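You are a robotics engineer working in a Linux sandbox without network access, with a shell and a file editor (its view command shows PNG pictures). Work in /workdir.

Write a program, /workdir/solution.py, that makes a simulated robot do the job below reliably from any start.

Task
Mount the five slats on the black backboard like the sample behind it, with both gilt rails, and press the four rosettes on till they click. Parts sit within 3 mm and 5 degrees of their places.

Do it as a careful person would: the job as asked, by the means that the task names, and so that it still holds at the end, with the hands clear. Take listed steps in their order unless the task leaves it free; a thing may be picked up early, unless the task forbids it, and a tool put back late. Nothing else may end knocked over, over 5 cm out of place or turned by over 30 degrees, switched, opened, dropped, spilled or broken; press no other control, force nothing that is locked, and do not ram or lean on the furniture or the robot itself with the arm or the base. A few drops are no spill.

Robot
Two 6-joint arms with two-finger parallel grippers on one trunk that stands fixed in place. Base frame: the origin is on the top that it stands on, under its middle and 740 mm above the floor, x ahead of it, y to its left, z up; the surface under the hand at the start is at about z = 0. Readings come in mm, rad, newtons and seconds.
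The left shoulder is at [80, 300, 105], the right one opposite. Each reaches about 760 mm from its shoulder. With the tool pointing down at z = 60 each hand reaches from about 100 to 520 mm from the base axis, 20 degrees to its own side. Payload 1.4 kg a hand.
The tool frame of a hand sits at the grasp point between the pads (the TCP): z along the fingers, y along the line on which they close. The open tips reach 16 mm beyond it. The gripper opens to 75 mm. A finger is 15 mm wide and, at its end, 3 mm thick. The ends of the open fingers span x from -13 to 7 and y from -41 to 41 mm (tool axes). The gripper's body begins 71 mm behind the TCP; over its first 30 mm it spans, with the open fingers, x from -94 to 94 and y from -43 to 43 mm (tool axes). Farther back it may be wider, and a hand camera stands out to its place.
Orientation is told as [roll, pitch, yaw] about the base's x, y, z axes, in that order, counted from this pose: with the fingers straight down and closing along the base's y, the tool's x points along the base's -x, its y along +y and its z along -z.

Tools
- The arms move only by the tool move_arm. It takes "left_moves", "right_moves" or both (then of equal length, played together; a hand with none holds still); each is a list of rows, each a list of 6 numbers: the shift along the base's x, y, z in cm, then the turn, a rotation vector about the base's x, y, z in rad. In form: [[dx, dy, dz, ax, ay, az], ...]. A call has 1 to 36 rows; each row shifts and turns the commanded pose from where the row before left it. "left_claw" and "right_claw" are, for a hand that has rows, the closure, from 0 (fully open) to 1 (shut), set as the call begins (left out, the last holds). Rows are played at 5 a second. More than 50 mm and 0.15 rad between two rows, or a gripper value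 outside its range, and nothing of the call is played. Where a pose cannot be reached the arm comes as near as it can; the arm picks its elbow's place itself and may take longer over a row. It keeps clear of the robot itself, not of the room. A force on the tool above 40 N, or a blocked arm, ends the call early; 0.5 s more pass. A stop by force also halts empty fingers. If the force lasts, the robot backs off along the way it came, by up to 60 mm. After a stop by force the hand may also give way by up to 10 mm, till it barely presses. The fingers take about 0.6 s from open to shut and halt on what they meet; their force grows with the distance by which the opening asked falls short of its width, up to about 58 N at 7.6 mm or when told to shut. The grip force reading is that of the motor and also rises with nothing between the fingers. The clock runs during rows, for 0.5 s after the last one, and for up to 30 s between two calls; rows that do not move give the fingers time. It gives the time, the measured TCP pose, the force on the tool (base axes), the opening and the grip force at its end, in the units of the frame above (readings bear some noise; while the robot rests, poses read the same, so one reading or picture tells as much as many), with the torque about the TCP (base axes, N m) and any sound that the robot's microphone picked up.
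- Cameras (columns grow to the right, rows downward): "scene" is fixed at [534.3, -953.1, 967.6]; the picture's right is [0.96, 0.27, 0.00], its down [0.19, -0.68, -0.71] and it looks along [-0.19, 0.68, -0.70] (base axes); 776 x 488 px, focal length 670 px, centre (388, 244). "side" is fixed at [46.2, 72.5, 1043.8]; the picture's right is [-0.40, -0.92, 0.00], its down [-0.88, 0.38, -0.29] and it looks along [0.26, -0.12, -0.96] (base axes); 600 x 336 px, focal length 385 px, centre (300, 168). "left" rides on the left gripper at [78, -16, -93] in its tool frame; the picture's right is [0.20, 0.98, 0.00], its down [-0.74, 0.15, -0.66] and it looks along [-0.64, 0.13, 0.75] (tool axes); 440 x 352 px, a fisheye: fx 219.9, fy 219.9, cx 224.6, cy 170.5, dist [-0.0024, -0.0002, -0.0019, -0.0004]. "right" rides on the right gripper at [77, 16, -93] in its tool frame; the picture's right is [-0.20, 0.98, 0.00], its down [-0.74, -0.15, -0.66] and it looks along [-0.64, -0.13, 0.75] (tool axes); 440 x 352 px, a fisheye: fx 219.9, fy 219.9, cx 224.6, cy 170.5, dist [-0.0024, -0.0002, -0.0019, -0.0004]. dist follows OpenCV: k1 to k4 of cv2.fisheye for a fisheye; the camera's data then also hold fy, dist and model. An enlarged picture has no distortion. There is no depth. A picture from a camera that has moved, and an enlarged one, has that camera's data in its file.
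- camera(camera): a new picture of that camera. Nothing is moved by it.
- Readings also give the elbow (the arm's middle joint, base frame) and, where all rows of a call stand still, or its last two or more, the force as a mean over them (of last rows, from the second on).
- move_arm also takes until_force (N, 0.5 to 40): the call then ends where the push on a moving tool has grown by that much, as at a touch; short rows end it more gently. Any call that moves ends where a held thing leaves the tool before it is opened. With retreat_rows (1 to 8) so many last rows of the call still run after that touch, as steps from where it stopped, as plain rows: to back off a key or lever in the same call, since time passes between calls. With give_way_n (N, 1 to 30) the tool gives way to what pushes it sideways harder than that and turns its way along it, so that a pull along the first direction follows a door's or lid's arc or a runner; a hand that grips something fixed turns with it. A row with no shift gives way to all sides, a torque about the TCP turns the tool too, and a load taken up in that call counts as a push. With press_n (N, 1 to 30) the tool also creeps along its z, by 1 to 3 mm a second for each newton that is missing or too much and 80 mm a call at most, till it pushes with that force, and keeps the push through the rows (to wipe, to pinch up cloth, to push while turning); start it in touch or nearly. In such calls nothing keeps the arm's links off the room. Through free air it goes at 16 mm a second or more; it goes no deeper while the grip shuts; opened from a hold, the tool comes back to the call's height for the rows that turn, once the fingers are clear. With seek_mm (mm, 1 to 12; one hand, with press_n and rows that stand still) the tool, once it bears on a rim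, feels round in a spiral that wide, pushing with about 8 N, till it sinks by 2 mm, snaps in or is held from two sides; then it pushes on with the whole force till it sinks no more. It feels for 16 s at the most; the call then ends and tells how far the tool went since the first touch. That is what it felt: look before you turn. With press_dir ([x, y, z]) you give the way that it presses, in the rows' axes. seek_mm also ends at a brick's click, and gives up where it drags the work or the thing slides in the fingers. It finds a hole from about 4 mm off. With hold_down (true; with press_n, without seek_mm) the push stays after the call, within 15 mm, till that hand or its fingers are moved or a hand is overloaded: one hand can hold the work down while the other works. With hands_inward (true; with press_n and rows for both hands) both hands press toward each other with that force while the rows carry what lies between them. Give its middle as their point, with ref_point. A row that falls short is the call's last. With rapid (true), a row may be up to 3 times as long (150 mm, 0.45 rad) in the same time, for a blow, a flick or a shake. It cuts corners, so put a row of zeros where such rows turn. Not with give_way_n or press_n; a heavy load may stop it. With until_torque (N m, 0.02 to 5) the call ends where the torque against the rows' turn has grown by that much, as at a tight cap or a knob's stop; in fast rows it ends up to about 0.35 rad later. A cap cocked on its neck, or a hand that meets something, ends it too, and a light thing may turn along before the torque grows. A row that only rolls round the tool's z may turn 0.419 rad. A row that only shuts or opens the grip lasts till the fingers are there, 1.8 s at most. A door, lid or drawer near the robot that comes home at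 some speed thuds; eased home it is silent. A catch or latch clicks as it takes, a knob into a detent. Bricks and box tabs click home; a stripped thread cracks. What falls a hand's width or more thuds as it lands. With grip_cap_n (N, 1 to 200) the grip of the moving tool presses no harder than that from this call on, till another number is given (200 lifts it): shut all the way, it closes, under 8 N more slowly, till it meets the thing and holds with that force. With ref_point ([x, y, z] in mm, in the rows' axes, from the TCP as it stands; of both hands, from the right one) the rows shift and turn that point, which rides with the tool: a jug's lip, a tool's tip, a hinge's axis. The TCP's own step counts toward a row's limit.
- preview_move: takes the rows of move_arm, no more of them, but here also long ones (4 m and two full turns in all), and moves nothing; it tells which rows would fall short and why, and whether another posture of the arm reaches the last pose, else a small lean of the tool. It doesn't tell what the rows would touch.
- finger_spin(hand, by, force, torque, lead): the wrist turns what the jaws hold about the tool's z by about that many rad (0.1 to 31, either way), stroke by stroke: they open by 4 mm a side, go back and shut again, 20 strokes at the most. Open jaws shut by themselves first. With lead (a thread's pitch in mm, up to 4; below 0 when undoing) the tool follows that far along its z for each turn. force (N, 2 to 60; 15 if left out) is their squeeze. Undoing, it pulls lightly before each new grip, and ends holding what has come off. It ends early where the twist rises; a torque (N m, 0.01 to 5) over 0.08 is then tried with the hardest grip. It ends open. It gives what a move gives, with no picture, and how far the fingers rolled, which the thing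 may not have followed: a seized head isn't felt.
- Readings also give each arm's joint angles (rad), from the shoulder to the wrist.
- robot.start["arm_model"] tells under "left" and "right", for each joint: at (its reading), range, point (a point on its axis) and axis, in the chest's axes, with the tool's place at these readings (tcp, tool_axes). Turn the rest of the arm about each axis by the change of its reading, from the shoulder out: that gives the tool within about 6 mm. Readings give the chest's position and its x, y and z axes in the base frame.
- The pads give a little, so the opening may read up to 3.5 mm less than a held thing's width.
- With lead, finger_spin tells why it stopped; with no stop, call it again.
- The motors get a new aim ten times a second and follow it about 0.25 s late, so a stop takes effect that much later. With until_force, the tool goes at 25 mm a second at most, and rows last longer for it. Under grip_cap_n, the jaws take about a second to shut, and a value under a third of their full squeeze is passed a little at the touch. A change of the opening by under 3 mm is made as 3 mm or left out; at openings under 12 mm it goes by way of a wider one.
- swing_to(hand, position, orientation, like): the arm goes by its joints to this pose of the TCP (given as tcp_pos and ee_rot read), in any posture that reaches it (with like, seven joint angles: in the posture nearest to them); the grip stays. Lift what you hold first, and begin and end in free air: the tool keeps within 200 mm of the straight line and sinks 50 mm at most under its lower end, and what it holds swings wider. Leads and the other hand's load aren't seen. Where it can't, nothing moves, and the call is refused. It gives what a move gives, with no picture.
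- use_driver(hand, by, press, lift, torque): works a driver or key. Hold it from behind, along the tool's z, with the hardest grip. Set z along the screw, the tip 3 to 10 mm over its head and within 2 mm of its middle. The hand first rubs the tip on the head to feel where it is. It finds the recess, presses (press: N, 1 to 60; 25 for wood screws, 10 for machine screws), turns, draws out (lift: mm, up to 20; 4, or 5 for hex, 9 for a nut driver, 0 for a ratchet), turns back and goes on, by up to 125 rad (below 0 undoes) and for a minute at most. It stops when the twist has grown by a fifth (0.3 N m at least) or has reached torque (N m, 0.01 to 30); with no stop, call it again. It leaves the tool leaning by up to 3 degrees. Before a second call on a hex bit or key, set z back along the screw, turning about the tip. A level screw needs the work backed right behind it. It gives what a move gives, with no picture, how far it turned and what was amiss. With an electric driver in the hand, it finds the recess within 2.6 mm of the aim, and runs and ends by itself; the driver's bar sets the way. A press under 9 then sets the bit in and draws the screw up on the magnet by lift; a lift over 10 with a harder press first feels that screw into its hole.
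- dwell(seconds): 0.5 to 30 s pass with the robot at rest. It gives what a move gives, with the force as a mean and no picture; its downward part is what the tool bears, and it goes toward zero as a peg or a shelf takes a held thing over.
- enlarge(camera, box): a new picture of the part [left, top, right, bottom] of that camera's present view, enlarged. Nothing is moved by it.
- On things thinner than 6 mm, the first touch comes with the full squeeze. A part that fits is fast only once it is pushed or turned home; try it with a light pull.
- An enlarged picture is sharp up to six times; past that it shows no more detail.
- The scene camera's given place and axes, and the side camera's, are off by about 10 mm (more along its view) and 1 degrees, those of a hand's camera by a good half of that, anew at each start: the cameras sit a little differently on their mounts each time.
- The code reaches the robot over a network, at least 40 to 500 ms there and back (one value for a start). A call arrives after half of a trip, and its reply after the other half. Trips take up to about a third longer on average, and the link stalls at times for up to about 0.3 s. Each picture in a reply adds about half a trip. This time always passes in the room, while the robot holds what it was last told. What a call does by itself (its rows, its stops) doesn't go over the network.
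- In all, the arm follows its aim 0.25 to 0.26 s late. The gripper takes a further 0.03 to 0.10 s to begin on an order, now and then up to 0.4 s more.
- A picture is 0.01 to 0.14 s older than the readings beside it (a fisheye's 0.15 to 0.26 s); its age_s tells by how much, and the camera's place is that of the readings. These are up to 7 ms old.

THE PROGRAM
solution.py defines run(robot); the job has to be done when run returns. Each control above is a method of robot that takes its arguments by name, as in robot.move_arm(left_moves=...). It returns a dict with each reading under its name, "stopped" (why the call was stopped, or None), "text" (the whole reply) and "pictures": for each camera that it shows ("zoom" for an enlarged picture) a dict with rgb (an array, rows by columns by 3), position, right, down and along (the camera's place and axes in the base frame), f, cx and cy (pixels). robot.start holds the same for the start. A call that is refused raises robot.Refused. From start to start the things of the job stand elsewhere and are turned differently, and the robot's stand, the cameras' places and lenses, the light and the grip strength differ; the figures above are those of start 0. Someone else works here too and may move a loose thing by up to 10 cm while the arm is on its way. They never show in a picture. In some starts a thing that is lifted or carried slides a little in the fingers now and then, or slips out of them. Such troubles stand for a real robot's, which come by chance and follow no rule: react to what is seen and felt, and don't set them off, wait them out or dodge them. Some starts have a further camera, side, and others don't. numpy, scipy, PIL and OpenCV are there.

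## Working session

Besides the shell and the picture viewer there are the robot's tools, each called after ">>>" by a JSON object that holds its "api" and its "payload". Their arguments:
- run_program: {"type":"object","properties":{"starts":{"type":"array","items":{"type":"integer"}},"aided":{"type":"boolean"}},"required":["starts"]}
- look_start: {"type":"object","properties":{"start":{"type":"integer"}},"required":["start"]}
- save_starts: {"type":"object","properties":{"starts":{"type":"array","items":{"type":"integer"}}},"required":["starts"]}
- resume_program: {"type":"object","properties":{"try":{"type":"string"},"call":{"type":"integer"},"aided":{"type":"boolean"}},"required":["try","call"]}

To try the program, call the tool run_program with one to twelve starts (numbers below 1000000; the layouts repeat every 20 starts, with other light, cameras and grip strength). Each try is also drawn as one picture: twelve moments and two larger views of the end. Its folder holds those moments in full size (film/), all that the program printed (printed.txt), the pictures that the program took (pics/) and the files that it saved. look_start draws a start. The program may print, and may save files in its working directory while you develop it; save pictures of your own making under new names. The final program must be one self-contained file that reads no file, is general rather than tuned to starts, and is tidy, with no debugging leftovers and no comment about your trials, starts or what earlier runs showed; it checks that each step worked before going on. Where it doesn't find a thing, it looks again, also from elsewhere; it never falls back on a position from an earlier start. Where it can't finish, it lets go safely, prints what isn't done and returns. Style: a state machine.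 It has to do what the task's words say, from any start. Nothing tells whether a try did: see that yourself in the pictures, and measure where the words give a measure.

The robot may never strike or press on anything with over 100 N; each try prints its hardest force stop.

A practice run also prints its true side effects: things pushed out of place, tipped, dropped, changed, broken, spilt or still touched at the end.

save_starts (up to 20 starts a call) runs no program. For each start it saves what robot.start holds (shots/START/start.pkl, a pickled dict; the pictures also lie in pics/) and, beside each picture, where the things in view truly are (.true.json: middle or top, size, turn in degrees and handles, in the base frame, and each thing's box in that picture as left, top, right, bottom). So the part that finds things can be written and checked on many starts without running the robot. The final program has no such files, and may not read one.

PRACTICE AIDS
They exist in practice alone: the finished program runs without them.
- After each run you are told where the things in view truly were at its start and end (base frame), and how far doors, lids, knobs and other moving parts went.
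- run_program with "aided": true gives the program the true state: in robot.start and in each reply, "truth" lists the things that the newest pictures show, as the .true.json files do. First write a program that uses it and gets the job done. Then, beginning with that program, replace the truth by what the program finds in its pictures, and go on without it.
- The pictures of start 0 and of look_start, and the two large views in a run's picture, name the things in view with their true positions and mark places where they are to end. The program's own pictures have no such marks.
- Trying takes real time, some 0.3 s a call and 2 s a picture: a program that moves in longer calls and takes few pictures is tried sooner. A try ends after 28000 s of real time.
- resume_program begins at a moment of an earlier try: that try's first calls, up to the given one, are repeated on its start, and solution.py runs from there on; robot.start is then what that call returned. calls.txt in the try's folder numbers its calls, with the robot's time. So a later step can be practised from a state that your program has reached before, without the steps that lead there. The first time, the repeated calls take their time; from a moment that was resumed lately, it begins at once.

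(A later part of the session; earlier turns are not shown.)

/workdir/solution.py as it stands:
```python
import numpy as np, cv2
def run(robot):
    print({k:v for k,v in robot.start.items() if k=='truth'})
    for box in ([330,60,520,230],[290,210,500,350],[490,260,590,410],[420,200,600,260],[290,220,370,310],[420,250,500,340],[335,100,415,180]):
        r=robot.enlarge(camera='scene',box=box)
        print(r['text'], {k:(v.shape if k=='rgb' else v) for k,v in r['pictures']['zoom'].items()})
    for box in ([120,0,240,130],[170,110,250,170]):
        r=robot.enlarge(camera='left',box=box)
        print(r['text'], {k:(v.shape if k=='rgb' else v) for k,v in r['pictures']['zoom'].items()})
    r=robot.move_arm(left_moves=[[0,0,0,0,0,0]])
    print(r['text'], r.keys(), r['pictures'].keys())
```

>>> {"api": "run_program", "payload": {"starts": [10], "aided": true}}

```text
start 10: the program ran to its end; ended at 4 s after 10 calls; force stops 0; side effects: none; picture: runs/002_start10/film.png
truly, at the start (base frame, mm): small red slat middle [310.0, -219.0, 6.0], turned -97.0 degrees; small blue slat middle [322.0, 302.0, 6.0], turned -93.0 degrees; small purple slat middle [257.0, -139.0, 6.0], turned -87.0 degrees; small green slat middle [297.0, 463.0, 6.0], turned -96.0 degrees; small orange slat middle [277.0, 368.0, 6.0], turned -93.0 degrees; gilt rail middle [501.0, 322.0, 6.0], turned -94.0 degrees; gilt rail middle [492.0, -121.0, 6.0], turned -90.0 degrees; red rosette middle [453.0, 425.0, 9.0], turned 99.0 degrees; red rosette middle [559.0, 340.0, 9.0], turned 107.0 degrees; red rosette middle [632.0, -111.0, 9.0], turned 68.0 degrees; red rosette middle [552.0, -164.0, 9.0], turned -14.0 degrees; medium butterfly key middle [369.0,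 -327.0, 11.0], turned -86.0 degrees; brass thumb nut middle [464.0, -328.0, 8.0], turned 90.0 degrees; brass thumb nut middle [464.0, -391.0, 8.0], turned 90.0 degrees; pale batten middle [314.0, -393.0, 9.0], turned -89.0 degrees; large butterfly key middle [264.0, -327.0, 11.0], turned -95.0 degrees
truly, at the end (base frame, mm): small red slat middle [310.0, -219.0, 6.0], turned -97.0 degrees; small blue slat middle [322.0, 302.0, 6.0], turned -93.0 degrees; small purple slat middle [257.0, -139.0, 6.0], turned -87.0 degrees; small green slat middle [297.0, 463.0, 6.0], turned -96.0 degrees; small orange slat middle [277.0, 368.0, 6.0], turned -93.0 degrees; gilt rail middle [501.0, 322.0, 6.0], turned -94.0 degrees; gilt rail middle [492.0, -121.0, 6.0], turned -90.0 degrees; red rosette middle [453.0, 425.0, 9.0], turned 99.0 degrees; red rosette middle [559.0, 340.0, 9.0], turned 107.0 degrees; red rosette middle [632.0, -111.0, 9.0], turned 68.0 degrees; red rosette middle [552.0, -164.0, 9.0], turned -14.0 degrees; medium butterfly key middle [369.0, -327.0, 11.0], turned -86.0 degrees; brass thumb nut middle [464.0, -328.0, 8.0], turned 90.0 degrees; brass thumb nut middle [464.0, -391.0, 8.0], turned 90.0 degrees; pale batten middle [314.0, -393.0, 9.0], turned -89.0 degrees; large butterfly key middle [264.0, -327.0, 11.0], turned -95.0 degrees
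nd cy of its own {'position': array([-74.9,  18.3, 630.1]), 'right': array([ 0.2099, -0.9777,  0.    ]), 'down': array([-0.7455, -0.1601, -0.647 ]), 'along': array([ 0.6326,  0.1358, -0.7625]), 'f': 2079.4, 'cx': -2.4, 'cy': -32.5, 'age_s': 0.047, 'rgb': (488, 776, 3)}
6.10 times; it has an f, cx and cy of its own {'position': array([-74.9,  18.3, 630.1]), 'right': array([ 0.2099, -0.9777,  0.    ]), 'down': array([-0.7455, -0.1601, -0.647 ]), 'along': array([ 0.6326,  0.1358, -0.7625]), 'f': 2339.3, 'cx': 467.3, 'cy': 878.4, 'age_s': 0.049, 'rgb': (488, 776, 3)}
2.18 times; it has an f, cx and cy of its own {'position': array([323.4, 280.3, 202.3]), 'right': array([-0.2034,  0.979 , -0.0034]), 'down': array([0.7456, 0.1572, 0.6477]), 'along': array([ 0.6347,  0.1292, -0.7619]), 'f': 480.0, 'cx': 360.9, 'cy': 529.3, 'age_s': 0.172, 'rgb': (440, 440, 3)}
5.27 times; it has an f, cx and cy of its own {'position': array([323.4, 280.3, 202.3]), 'right': array([-0.2034,  0.979 , -0.0034]), 'down': array([0.7456, 0.1572, 0.6477]), 'along': array([ 0.6347,  0.1292, -0.7619]), 'f': 1159.5, 'cx': 301.6, 'cy': 388.4, 'age_s': 0.197, 'rgb': (440, 440, 3)}
time_s: 4.1
left_tcp_pos: [399.8, 296.4, 107.7]
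left_ee_rot: [-0.006, 0.011, 0.001]
left_ft_force: [0.7, -0.5, 0.1]
left_mean force: [0.22, -0.26, -0.06]
left_ft_torque: [-0.02, -0.02, 0.0]
left_width: 75.0
left_grip_force: 0.0
left_joint angles: [0.007, 0.447, 0.0, 1.347, 1.358, 1.566, 0.007]
left_elbow: [194.0, 299.0, 343.1]
right_tcp_pos: [398.3, -296.4, 116.7]
right_ee_rot: [0.007, 0.033, 0.0]
right_ft_force: [-0.4, 0.3, -0.2]
right_mean force: [-0.13, 0.01, -0.11]
right_ft_torque: [0.01, -0.04, 0.0]
right_width: 75.0
right_grip_force: 0.0
right_joint angles: [0.007, 0.464, 0.0, 1.29, 1.421, 1.564, 0.007]
right_elbow: [197.9, -299.0, 341.1]
left joints allow a turn about the tool's z of: [2.094, -2.094]
chest position: [0.0, 0.1, 104.8]
chest axes: [[1.0, 0.0, 0.0], [0.0, 1.0, 0.0], [0.0, 0.0, 1.0]]
head pan, tilt: [0.211, 0.867] dict_keys(['stopped', 'text', 'time_s', 'left_tcp_pos', 'left_ee_rot', 'left_ft_force', 'left_mean force', 'left_ft_torque', 'left_width', 'left_grip_force', 'left_joint angles', 'left_elbow', 'right_tcp_pos', 'right_ee_rot', 'right_ft_force', 'right_mean force', 'right_ft_torque', 'right_width', 'right_grip_force', 'right_joint angles', 'right_elbow', "left joints allow a turn about the tool's z of", 'chest position', 'chest axes', 'head pan, tilt', 'truth', 'pictures']) dict_keys([])
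```

```bash
cd /workdir; ls -R runs/002_start10 | head -60; cat runs/002_start10/calls.txt; head -c 1500 runs/002_start10/printed.txt; cat > tmp/m.py <<'E'
import sys,cv2,numpy as np
# usage: m.py out cols scale files...
out=sys.argv[1];cols=int(sys.argv[2]);sc=float(sys.argv[3]);g=[cv2.imread(f) for f in sys.argv[4:]]
g=[cv2.resize(i,None,fx=sc,fy=sc,interpolation=cv2.INTER_AREA if sc<1 else cv2.INTER_CUBIC) for i in g]
H=max(i.shape[0] for i in g);W=max(i.shape[1] for i in g);R=(len(g)+cols-1)//cols
o=np.zeros((R*H,cols*W,3),np.uint8)
for j,i in enumerate(g):
    i=i.copy();cv2.putText(i,sys.argv[4+j].split('/')[-1][:-4],(3,14),0,0.5,(0,255,255),1)
    o[j//cols*H:j//cols*H+i.shape[0],j%cols*W:j%cols*W+i.shape[1]]=i
cv2.imwrite(out,o)
E
python3 tmp/m.py tmp/a.png 2 1 $(ls runs/002_start10/pics/*zoom*.png | head -7 | sed -n '1p;2p;4p;6p')
```

```text
runs/002_start10:
calls.txt
film
film.png
pics
printed.txt
solution.py

runs/002_start10/film:
00_0s.png
01_0s.png
02_0s.png
03_0s.png
04_0s.png
05_0s.png
06_4s.png
07_4s.png
08_4s.png
09_4s.png
10_4s.png
11_4s.png

runs/002_start10/pics:
000_left.json
000_left.png
000_right.json
000_right.png
000_scene.json
000_scene.png
000_side.json
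000_side.png
001_zoom.json
001_zoom.png
002_zoom.json
002_zoom.png
003_zoom.json
003_zoom.png
004_zoom.json
004_zoom.png
005_zoom.json
005_zoom.png
006_zoom.json
006_zoom.png
007_zoom.json
007_zoom.png
008_zoom.json
008_zoom.png
009_zoom.json
009_zoom.png
1 0.1 s enlarge
2 0.5 s enlarge
3 0.9 s enlarge
4 1.2 s enlarge
5 1.6 s enlarge
6 2.0 s enlarge
7 2.3 s enlarge
8 2.7 s enlarge
9 3.0 s enlarge
10 4.1 s move_arm
{'truth': [{'name': 'small red slat', 'centre': [310.0, -219.0, 6.0], 'size': [40.0, 186.0, 12.0], 'yaw': -97.0, 'tilt': 0, 'foot_top_z': [0.0, 12.0]}, {'name': 'small blue slat', 'centre': [322.0, 302.0, 6.0], 'size': [40.0, 197.0, 12.0], 'yaw': -93.0, 'tilt': 0, 'foot_top_z': [0.0, 12.0]}, {'name': 'small purple slat', 'centre': [257.0, -139.0, 6.0], 'size': [40.0, 206.0, 12.0], 'yaw': -87.0, 'tilt': 0, 'foot_top_z': [0.0, 12.0]}, {'name': 'small green slat', 'centre': [297.0, 463.0, 6.0], 'size': [40.0, 197.0, 12.0], 'yaw': -96.0, 'tilt': 0, 'foot_top_z': [0.0, 12.0]}, {'name': 'small orange slat', 'centre': [277.0, 368.0, 6.0], 'size': [40.0, 186.0, 12.0], 'yaw': -93.0, 'tilt': 0, 'foot_top_z': [0.0, 12.0]}, {'name': 'gilt rail', 'centre': [501.0, 322.0, 6.0], 'size': [320.0, 16.0, 12.0], 'yaw': -94.0, 'tilt': 0, 'foot_top_z': [0.0, 12.0]}, {'name': 'gilt rail', 'centre': [492.0, -121.0, 6.0], 'size': [320.0, 16.0, 12.0], 'yaw': -90.0, 'tilt': 0, 'foot_top_z': [0.0, 12.0]}, {'name': 'red rosette', 'centre': [453.0, 425.0, 9.0], 'size': [24.0, 24.0, 17.0], 'yaw': 99.0, 'tilt': 0, 'foot_top_z': [0.0, 17.0]}, {'name': 'red rosette', 'centre': [559.0, 340.0, 9.0], 'size': [24.0, 24.0, 17.0], 'yaw': 107.0, 'tilt': 0, 'foot_top_z': [0.0, 17.0]}, {'name': 'red rosette', 'centre': [632.0, -111.0, 9.0], 'size': [24.0, 24.0, 17.0], 'yaw': 68.0, 'tilt': 0, 'foot_top_z':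 [0.0, 17.0]}, {'name': 'red rosette', 'centre': [552.0, -164.0, 9.0], 'size': [24.0, 24.0, 17.0], 'yaw': -14.0, 't
```

View /workdir/tmp/a.png

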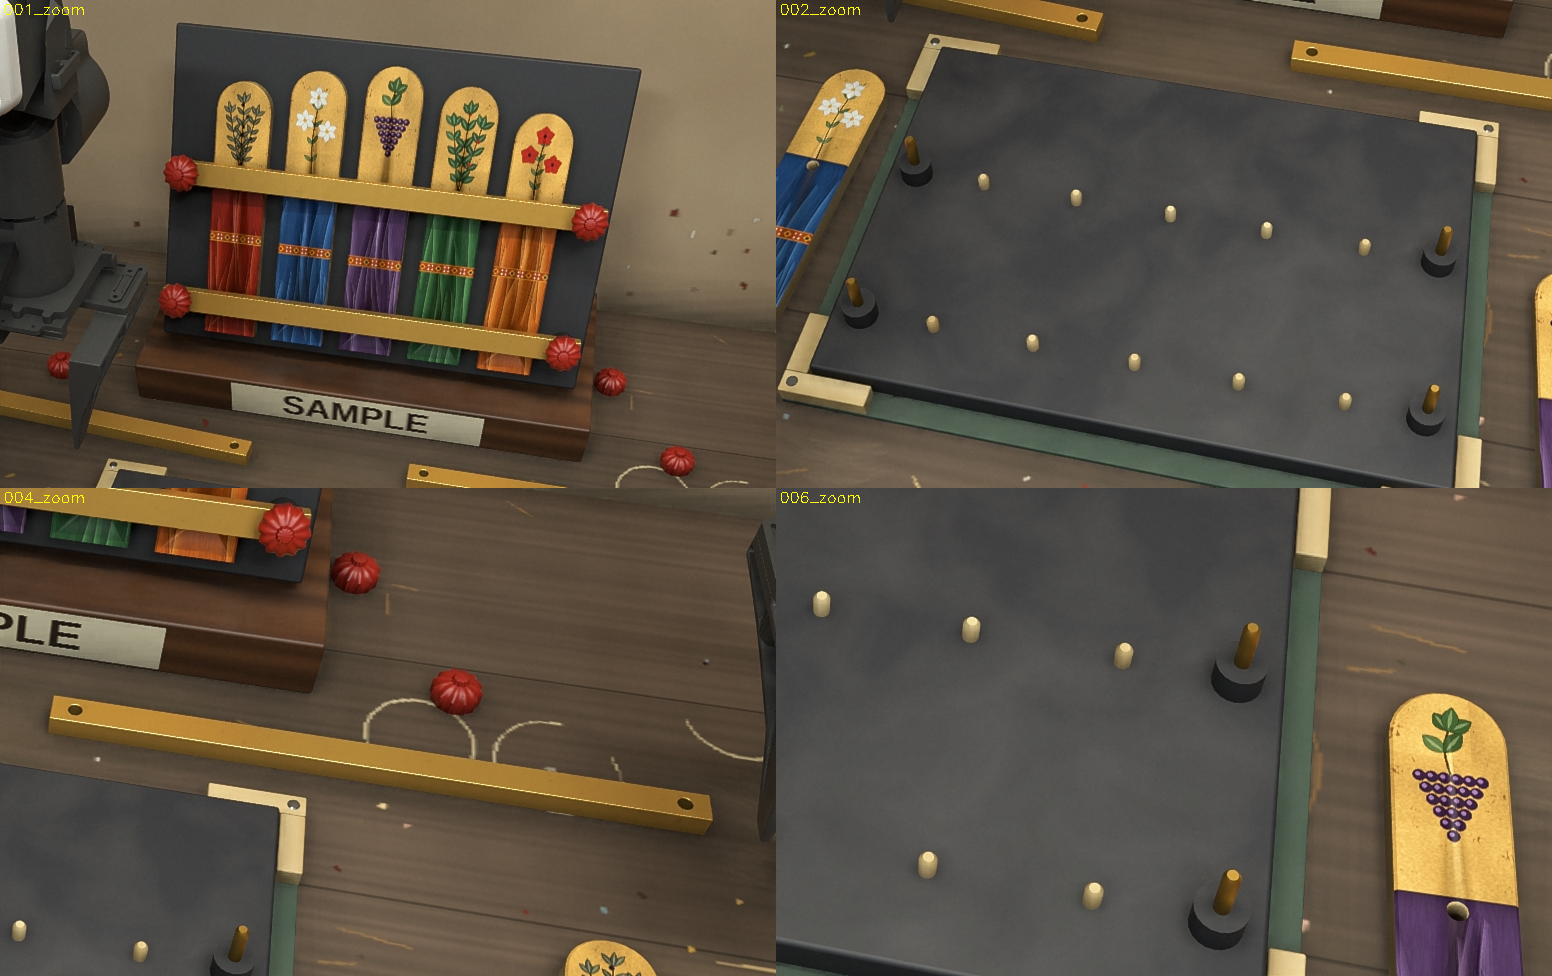

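```bash
cd /workdir; P=runs/002_start10/pics; python3 tmp/m.py tmp/a.png 2 1 $P/003_zoom.png $P/007_zoom.png $P/008_zoom.png $P/009_zoom.png; cat $P/008_zoom.json; ls runs/002_start10/film/; python3 -c "
import cv2;print(cv2.imread('runs/002_start10/film.png').shape, cv2.imread('runs/002_start10/film/00_0s.png').shape)"
```

```text
{"position": [323.4, 280.3, 202.3], "right": [-0.2034, 0.979, -0.0034], "down": [0.7456, 0.1572, 0.6477], "along": [0.6347, 0.1292, -0.7619], "f": 480.0, "cx": 360.9, "cy": 529.3, "age_s": 0.172}00_0s.png
01_0s.png
02_0s.png
03_0s.png
04_0s.png
05_0s.png
06_4s.png
07_4s.png
08_4s.png
09_4s.png
10_4s.png
11_4s.png
(1000, 1280, 3) (400, 640, 3)
```

View /workdir/tmp/a.png

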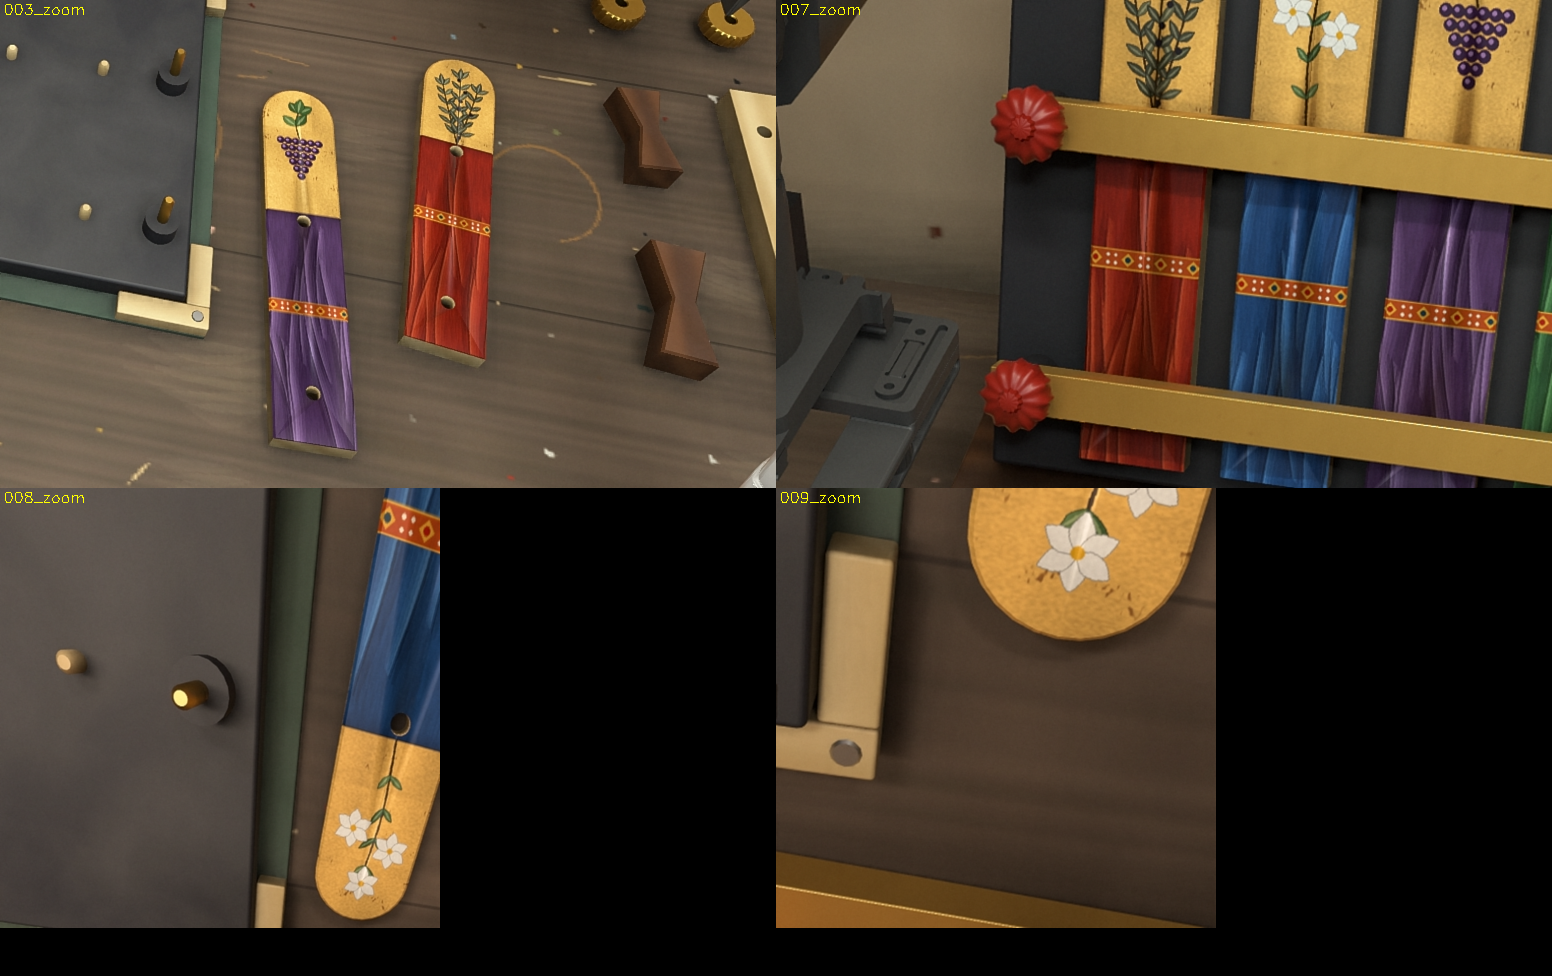

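View /workdir/runs/002_start10/film.png

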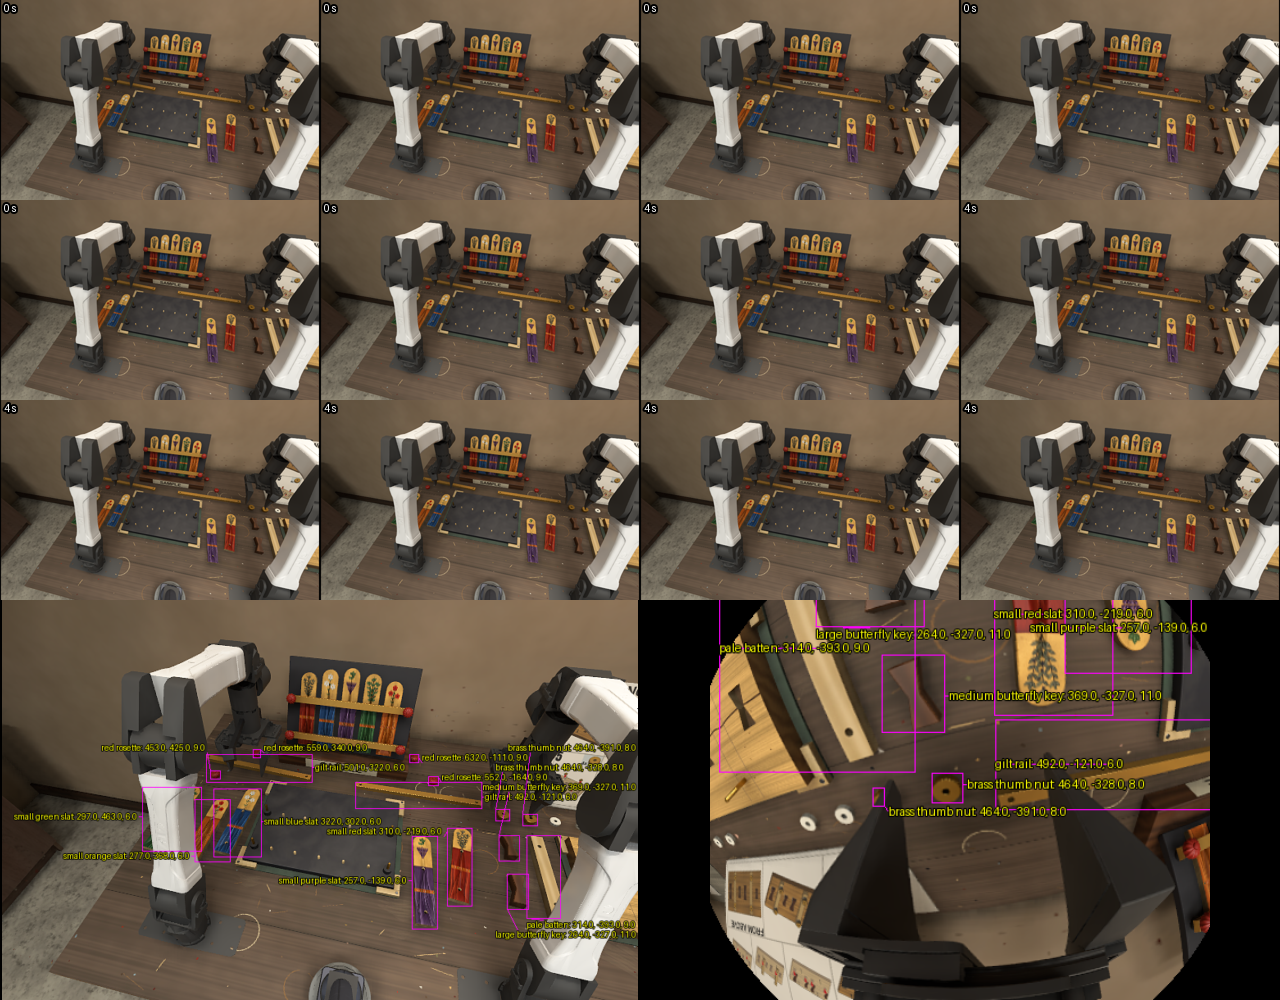

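```bash
cd /workdir; mkdir -p dev; cat > dev/kin.py <<'E'
import numpy as np
from scipy.spatial.transform import Rotation as Rot
DOWN=np.diag([-1.,1.,-1.])
def rv(v): return Rot.from_rotvec(v).as_matrix()
def rpy(r): return Rot.from_euler('xyz',r).as_matrix()@DOWN
def T(R,p):
    M=np.eye(4);M[:3,:3]=R;M[:3,3]=p;return M
class Kin:
    def __init__(s,start,hand):
        m=start['arm_model'][hand];J=[0,1,3,4,5,6]
        c=np.array(start['chest position']);A=np.array(start['chest axes']).T
        s.at=np.array(m['at'])[J];s.rng=np.array(m['range'])[J]
        s.pt=np.array(m['point'])[J]@A.T+c;s.ax=np.array(m['axis'])[J]@A.T
        s.ax/=np.linalg.norm(s.ax,axis=1)[:,None]
        s.T0=T(Rot.from_matrix(A@np.array(m['tool_axes']).T).as_matrix(),A@np.array(m['tcp'])+c)
    def fk(s,q,full=False):
        M=np.eye(4);P=[];X=[]
        for i in range(6):
            P.append(M[:3,:3]@s.pt[i]+M[:3,3]);X.append(M[:3,:3]@s.ax[i])
            R=rv(s.ax[i]*(q[i]-s.at[i]));M=M@T(R,s.pt[i]-R@s.pt[i])
        M=M@s.T0
        return (M,np.array(P),np.array(X)) if full else M
    def ik(s,G,q=None,it=60):
        q=s.at.copy() if q is None else np.array(q,float)
        for _ in range(it):
            M,P,X=s.fk(q,True)
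            e=np.r_[G[:3,3]-M[:3,3],200*Rot.from_matrix(G[:3,:3]@M[:3,:3].T).as_rotvec()]
            if np.linalg.norm(e)<.05:break
            J=np.vstack([np.cross(X,M[:3,3]-P).T,200*X.T])
            d=np.linalg.solve(J.T@J+25*np.eye(6),J.T@e)
            q=np.clip(q+d*min(1,.3/np.abs(d).max()),s.rng[:,0],s.rng[:,1])
        return q,np.linalg.norm(e)
E
cat > tmp/reach.py <<'E'
import sys;sys.path.insert(0,'dev')
from kin import *
import pickle
st=pickle.load(open('shots/0/start.pkl','rb'));k=Kin(st,'left')
np.set_printoptions(precision=2,suppress=True,linewidth=200)
for yaw,pitch,z in [(0,0,25),(0,-15,25),(0,15,25),(0,0,70),(-90,0,40),(-90,-15,40),(-45,0,40)]:
    print('yaw',yaw,'pitch',pitch,'z',z)
    for x in [150,200,250,300,350,400,450,500,550]:
        ys=[y for y in range(-220,520,20) if k.ik(T(rpy(np.radians([0,pitch,yaw])),[x,y,z]))[1]<.5]
        print('  ',x,(min(ys),max(ys)) if ys else None,end='')
    print()
for x in range(500,700,20):
    for p in range(0,-90,-5):
        q,e=k.ik(T(rpy(np.radians([0,p,0])),[x,300,10]))
        if e<.5: print(x,p,q);break
E
python3 tmp/reach.py
cat > tmp/samp.py <<'E'
import pickle,numpy as np,cv2
o=np.zeros((4*200,5*300,3),np.uint8)
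for s in range(20):
    d=pickle.load(open(f'shots/{s}/start.pkl','rb'));p=d['pictures']['side' if s not in(13,) else 'scene']
    R=np.array([p['right'],p['down'],p['along']])
    Y,X=np.meshgrid(np.linspace(400,-400,300),np.linspace(0,1,200))
    P=np.stack([480+X*0+ (1-X)*300,Y,(1-X)*300],-1)
    c=(P-p['position'])@R.T
    im=cv2.remap(p['rgb'],(p['f']*c[...,0]/c[...,2]+p['cx']).astype('f4'),(p['f']*c[...,1]/c[...,2]+p['cy']).astype('f4'),1)
    o[s//5*200:s//5*200+200,s%5*300:s%5*300+300]=im
cv2.imwrite('tmp/a.png',o[...,::-1])
E
python3 tmp/samp.py
```

```text
yaw 0 pitch 0 z 25
   150 (-180, 500)   200 (-160, 500)   250 (-140, 500)   300 (-120, 500)   350 (-80, 500)   400 (-20, 500)   450 (40, 500)   500 (160, 440)   550 None
yaw 0 pitch -15 z 25
   150 (-200, 500)   200 (-180, 500)   250 (-180, 500)   300 (-160, 500)   350 (-120, 500)   400 (-80, 500)   450 (-40, 500)   500 (20, 500)   550 (120, 480)
yaw 0 pitch 15 z 25
   150 (-160, 500)   200 (-140, 500)   250 (-100, 500)   300 (-60, 500)   350 (20, 500)   400 (100, 500)   450 None   500 None   550 None
yaw 0 pitch 0 z 70
   150 (-160, 500)   200 (-140, 500)   250 (-120, 500)   300 (-80, 500)   350 (-40, 500)   400 (20, 500)   450 (100, 500)   500 None   550 None
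yaw -90 pitch 0 z 40
   150 (-140, 380)   200 (-120, 400)   250 (-100, 440)   300 (-80, 460)   350 (-60, 480)   400 (-20, 500)   450 (40, 500)   500 (120, 500)   550 (260, 440)
yaw -90 pitch -15 z 40
   150 (-200, 340)   200 (-200, 360)   250 (-180, 380)   300 (-160, 420)   350 (-120, 440)   400 (-80, 460)   450 (-40, 500)   500 (40, 480)   550 (180, 340)
yaw -45 pitch 0 z 40
   150 (-140, 500)   200 (-120, 500)   250 (-100, 500)   300 (-80, 500)   350 (-40, 500)   400 (0, 500)   450 (80, 500)   500 (180, 480)   550 None
500 0 [0.   0.93 0.93 1.28 1.57 0.  ]
520 0 [ 0.    1.08  0.65  1.41  1.57 -0.  ]
540 -5 [ 0.    1.07  0.66  1.33  1.57 -0.  ]
560 -10 [ 0.    1.06  0.68  1.23  1.57 -0.  ]
580 -15 [ 0.    1.05  0.7   1.13  1.57 -0.  ]
600 -20 [ 0.    1.04  0.73  1.03  1.57 -0.  ]
620 -25 [ 0.    1.03  0.76  0.91  1.57 -0.  ]
640 -30 [ 0.    1.02  0.79  0.8   1.57 -0.  ]
660 -30 [ 0.    1.26  0.33  1.03  1.57 -0.  ]
680 -35 [ 0.    1.23  0.43  0.87  1.57 -0.  ]
```

View /workdir/tmp/a.png

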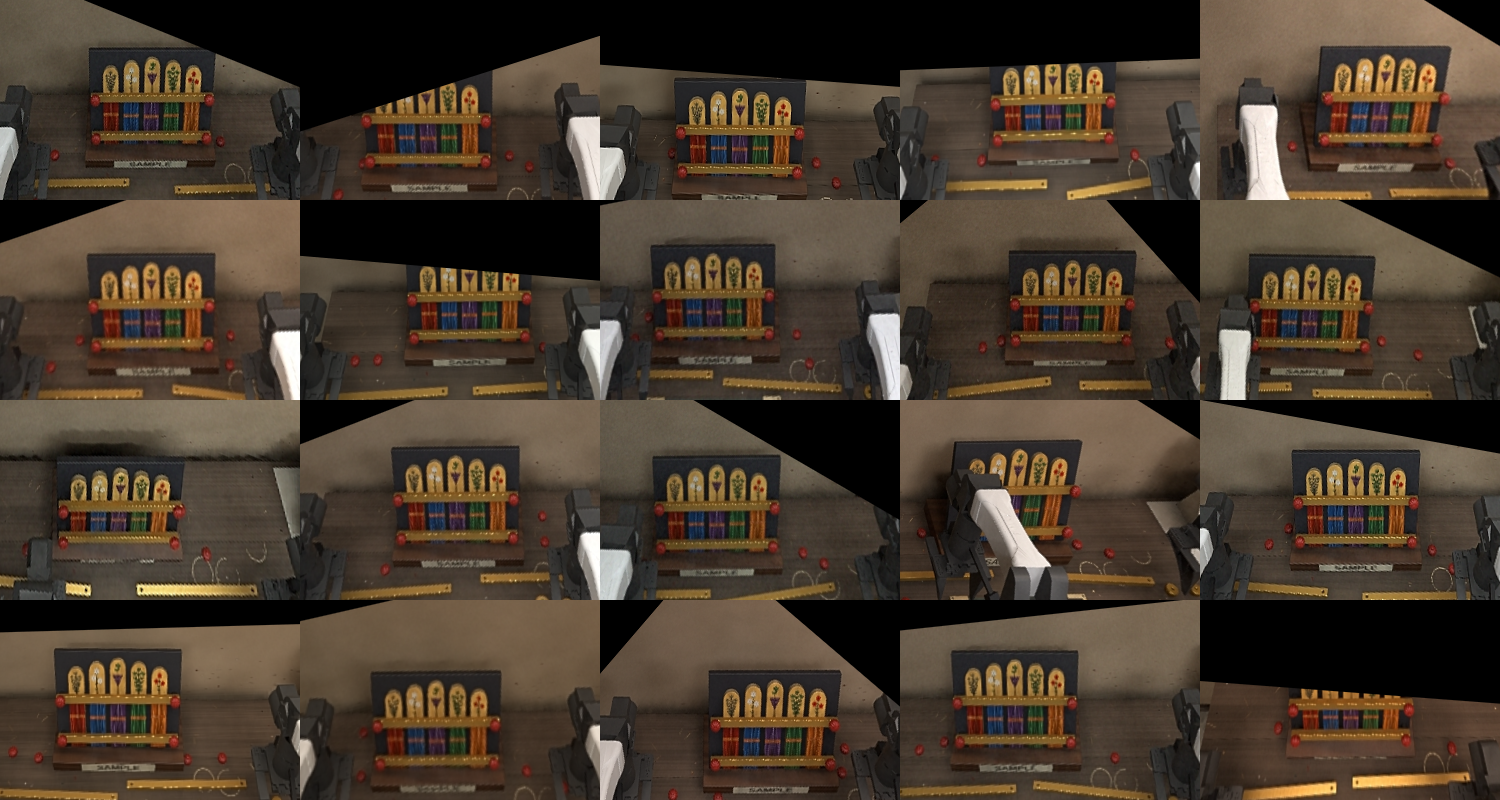

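```bash
cd /workdir; cat > dev/exp_base.py <<'E'
import pickle,cv2,os
class Log:
    def __init__(s,robot):
        s.r=robot;s.start=robot.start;s.items=[('start',{},robot.start)];s.last=robot.start
    def __getattr__(s,n):
        def f(**k):
            r=getattr(s.r,n)(**k);s.items.append((n,k,r))
            if 'left_tcp_pos' in r: s.last=r
            return r
        return f
    def save(s): pickle.dump(s.items,open('log.pkl','wb'))
def pose(r,h): return T(rpy(r[h+'_ee_rot']),r[h+'_tcp_pos'])
def step(R,h,d,w=(0,0,0),n=None,still=0,**k):
    d=np.array(d,float);w=np.array(w,float)
    n=n or int(max(1,np.ceil(np.linalg.norm(d)/30),np.ceil(np.linalg.norm(w)/.1)))
    return R.move_arm(**{h+'_moves':[list(np.r_[d/10,w]/n)]*n+[[0.]*6]*still},**k)
def goto(R,h,p,ang,**k):
    M=pose(R.last,h);G=rpy(np.radians(ang))
    return step(R,h,np.array(p)-M[:3,3],Rot.from_matrix(G@M[:3,:3].T).as_rotvec(),**k)
def show(r,h,tag=''):
    print(tag,r['time_s'],r[h+'_tcp_pos'],r[h+'_ee_rot'],r[h+'_joint angles'],'F',r[h+'_ft_force'],'w',r[h+'_width'],r[h+'_grip_force'],r['stopped'])
E
cat > tmp/e1.py <<'E'
def run(robot):
    R=Log(robot);print(os.getcwd(),os.path.exists('/workdir/dev/kin.py'))
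    try:
        h='left'
        for p,a in [([330,80,200],[0,10,0]),([330,80,120],[0,10,0]),([300,130,80],[0,0,0]),([300,30,80],[0,0,0]),([250,80,120],[0,0,0]),([330,100,120],[0,0,-45]),([300,120,120],[0,0,-90]),([300,160,100],[0,0,0])]:
            r=goto(R,h,p,a,still=2);show(r,h,str(p)+str(a));R.camera(camera=h)
            r=R.enlarge(camera=h,box=[110,0,330,220])
        r=goto(R,h,[300,130,60],[0,0,0],still=2);show(r,h)
        r=R.dwell(seconds=3);show(r,h,'dwell')
        for d in [(0,1,0)]*6+[(0,-1,0)]*8+[(1,0,0)]*6+[(-1,0,0)]*8+[(0,0,1)]*6+[(0,0,-1)]*8:
            r=step(R,h,d,still=2);show(r,h,str(d));R.camera(camera=h)
        for d in [(0,0,.005)]*6+[(0,0,-.005)]*8:
            r=step(R,h,(0,0,0),d,still=2);show(r,h,str(d));R.camera(camera=h)
    finally: R.save()
E
cat dev/kin.py dev/exp_base.py tmp/e1.py > solution.py
```

```text
(no output)
```

>>> {"api": "run_program", "payload": {"starts": [10]}}

```text
start 10: the program ran to its end; ended at 124 s after 138 calls; force stops 0; side effects: none; picture: runs/003_start10/film.png
truly, at the start (base frame, mm): small red slat middle [310.0, -219.0, 6.0], turned -97.0 degrees; small blue slat middle [322.0, 302.0, 6.0], turned -93.0 degrees; small purple slat middle [257.0, -139.0, 6.0], turned -87.0 degrees; small green slat middle [297.0, 463.0, 6.0], turned -96.0 degrees; small orange slat middle [277.0, 368.0, 6.0], turned -93.0 degrees; gilt rail middle [501.0, 322.0, 6.0], turned -94.0 degrees; gilt rail middle [492.0, -121.0, 6.0], turned -90.0 degrees; red rosette middle [453.0, 425.0, 9.0], turned 99.0 degrees; red rosette middle [559.0, 340.0, 9.0], turned 107.0 degrees; red rosette middle [632.0, -111.0, 9.0], turned 68.0 degrees; red rosette middle [552.0, -164.0, 9.0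], turned -14.0 degrees; medium butterfly key middle [369.0, -327.0, 11.0], turned -86.0 degrees; brass thumb nut middle [464.0, -328.0, 8.0], turned 90.0 degrees; brass thumb nut middle [464.0, -391.0, 8.0], turned 90.0 degrees; pale batten middle [314.0, -393.0, 9.0], turned -89.0 degrees; large butterfly key middle [264.0, -327.0, 11.0], turned -95.0 degrees
truly, at the end (base frame, mm): small red slat middle [310.0, -219.0, 6.0], turned -97.0 degrees; small blue slat middle [322.0, 302.0, 6.0], turned -93.0 degrees; small purple slat middle [257.0, -139.0, 6.0], turned -87.0 degrees; small green slat middle [297.0, 463.0, 6.0], turned -96.0 degrees; small orange slat middle [277.0, 368.0, 6.0], turned -93.0 degrees; gilt rail middle [501.0, 322.0, 6.0], turned -94.0 degrees; gilt rail middle [492.0, -121.0, 6.0], turned -90.0 degrees; red rosette middle [453.0, 425.0, 9.0], turned 99.0 degrees; red rosette middle [559.0, 340.0, 9.0], turned 107.0 degrees; red rosette middle [632.0, -111.0, 9.0], turned 68.0 degrees; red rosette middle [552.0, -164.0, 9.0], turned -14.0 degrees; black backboard middle [329.0, 88.0, 29.0], turned -90.0 degrees; medium butterfly key middle [369.0, -327.0, 11.0], turned -86.0 degrees; brass thumb nut middle [464.0, -328.0, 8.0], turned 90.0 degrees; brass thumb nut middle [464.0, -391.0, 8.0], turned 90.0 degrees; pale batten middle [314.0, -393.0, 9.0], turned -89.0 degrees
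94, 1.574, 0.548] F [1.4, -0.7, 0.3] w 75.0 0.0 None
(0, 0, -1) 96.6 [299.5, 128.4, 61.7] [0.002, -0.005, 0.001] [0.546, 0.25, 0.0, 1.798, 1.093, 1.574, 0.548] F [1.7, -0.4, 0.9] w 75.0 0.0 None
(0, 0, -1) 98.2 [299.6, 128.2, 60.8] [0.0, -0.007, 0.003] [0.546, 0.25, 0.0, 1.799, 1.087, 1.574, 0.548] F [-0.5, -0.7, 0.6] w 75.0 0.1 None
(0, 0, -1) 99.9 [299.6, 128.2, 60.8] [0.0, -0.007, 0.003] [0.546, 0.25, 0.0, 1.801, 1.087, 1.574, 0.548] F [0.0, -0.3, 1.0] w 75.0 0.1 None
(0, 0, 0.005) 101.6 [299.1, 128.3, 59.4] [0.002, -0.007, 0.009] [0.546, 0.25, 0.0, 1.805, 1.082, 1.574, 0.555] F [0.4, -0.5, 0.2] w 75.0 0.0 None
(0, 0, 0.005) 103.3 [299.1, 128.3, 59.4] [0.002, -0.007, 0.009] [0.546, 0.25, 0.0, 1.805, 1.082, 1.574, 0.555] F [-0.5, 0.7, 0.2] w 75.0 0.0 None
(0, 0, 0.005) 105.0 [299.5, 128.0, 58.5] [-0.002, -0.007, 0.021] [0.545, 0.25, 0.0, 1.81, 1.077, 1.573, 0.564] F [1.2, -0.8, 0.8] w 75.0 0.1 None
(0, 0, 0.005) 106.7 [299.1, 127.9, 58.5] [-0.002, -0.005, 0.019] [0.545, 0.25, 0.0, 1.81, 1.077, 1.573, 0.564] F [-0.2, 0.6, 0.4] w 75.0 0.0 None
(0, 0, 0.005) 108.4 [299.0, 127.5, 58.5] [0.0, -0.005, 0.026] [0.546, 0.25, 0.0, 1.81, 1.079, 1.573, 0.571] F [-0.9, 0.6, -0.4] w 75.0 0.0 None
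(0, 0, 0.005) 110.1 [299.1, 127.5, 58.5] [0.0, -0.005, 0.032] [0.545, 0.25, 0.0, 1.81, 1.079, 1.573, 0.576] F [0.0, 0.2, 0.3] w 75.0 0.1 None
(0, 0, -0.005) 111.8 [299.1, 127.5, 58.5] [0.0, -0.005, 0.032] [0.545, 0.25, 0.0, 1.81, 1.079, 1.573, 0.576] F [0.8, -0.6, 0.0] w 75.0 0.1 None
(0, 0, -0.005) 113.5 [299.1, 127.5, 58.5] [0.0, -0.005, 0.029] [0.545, 0.25, 0.0, 1.81, 1.079, 1.573, 0.576] F [0.5, 0.6, 0.5] w 75.0 0.1 None
(0, 0, -0.005) 115.2 [299.0, 127.5, 58.5] [0.0, -0.006, 0.024] [0.546, 0.25, 0.0, 1.81, 1.079, 1.573, 0.571] F [-0.1, 0.2, -0.8] w 75.0 0.0 None
(0, 0, -0.005) 116.9 [299.0, 127.6, 58.4] [0.0, -0.005, 0.019] [0.546, 0.25, 0.0, 1.81, 1.079, 1.573, 0.565] F [-1.0, 0.4, -0.9] w 75.0 0.0 None
(0, 0, -0.005) 118.6 [299.0, 127.7, 58.4] [0.0, -0.005, 0.016] [0.546, 0.25, 0.0, 1.81, 1.079, 1.573, 0.562] F [-0.5, 0.1, 0.0] w 75.0 0.0 None
(0, 0, -0.005) 120.3 [299.0, 127.8, 58.4] [0.0, -0.005, 0.012] [0.546, 0.25, 0.0, 1.81, 1.079, 1.573, 0.559] F [-0.6, 0.6, 0.4] w 75.0 0.1 None
(0, 0, -0.005) 122.0 [299.0, 128.0, 58.4] [0.0, -0.005, 0.007] [0.546, 0.25, 0.0, 1.81, 1.079, 1.573, 0.553] F [-0.7, 0.4, 0.8] w 75.0 0.1 None
(0, 0, -0.005) 123.7 [298.8, 127.9, 58.4] [0.0, -0.005, 0.002] [0.548, 0.25, 0.0, 1.808, 1.079, 1.573, 0.55] F [-1.9, 0.8, -0.2] w 75.0 0.1 None
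```

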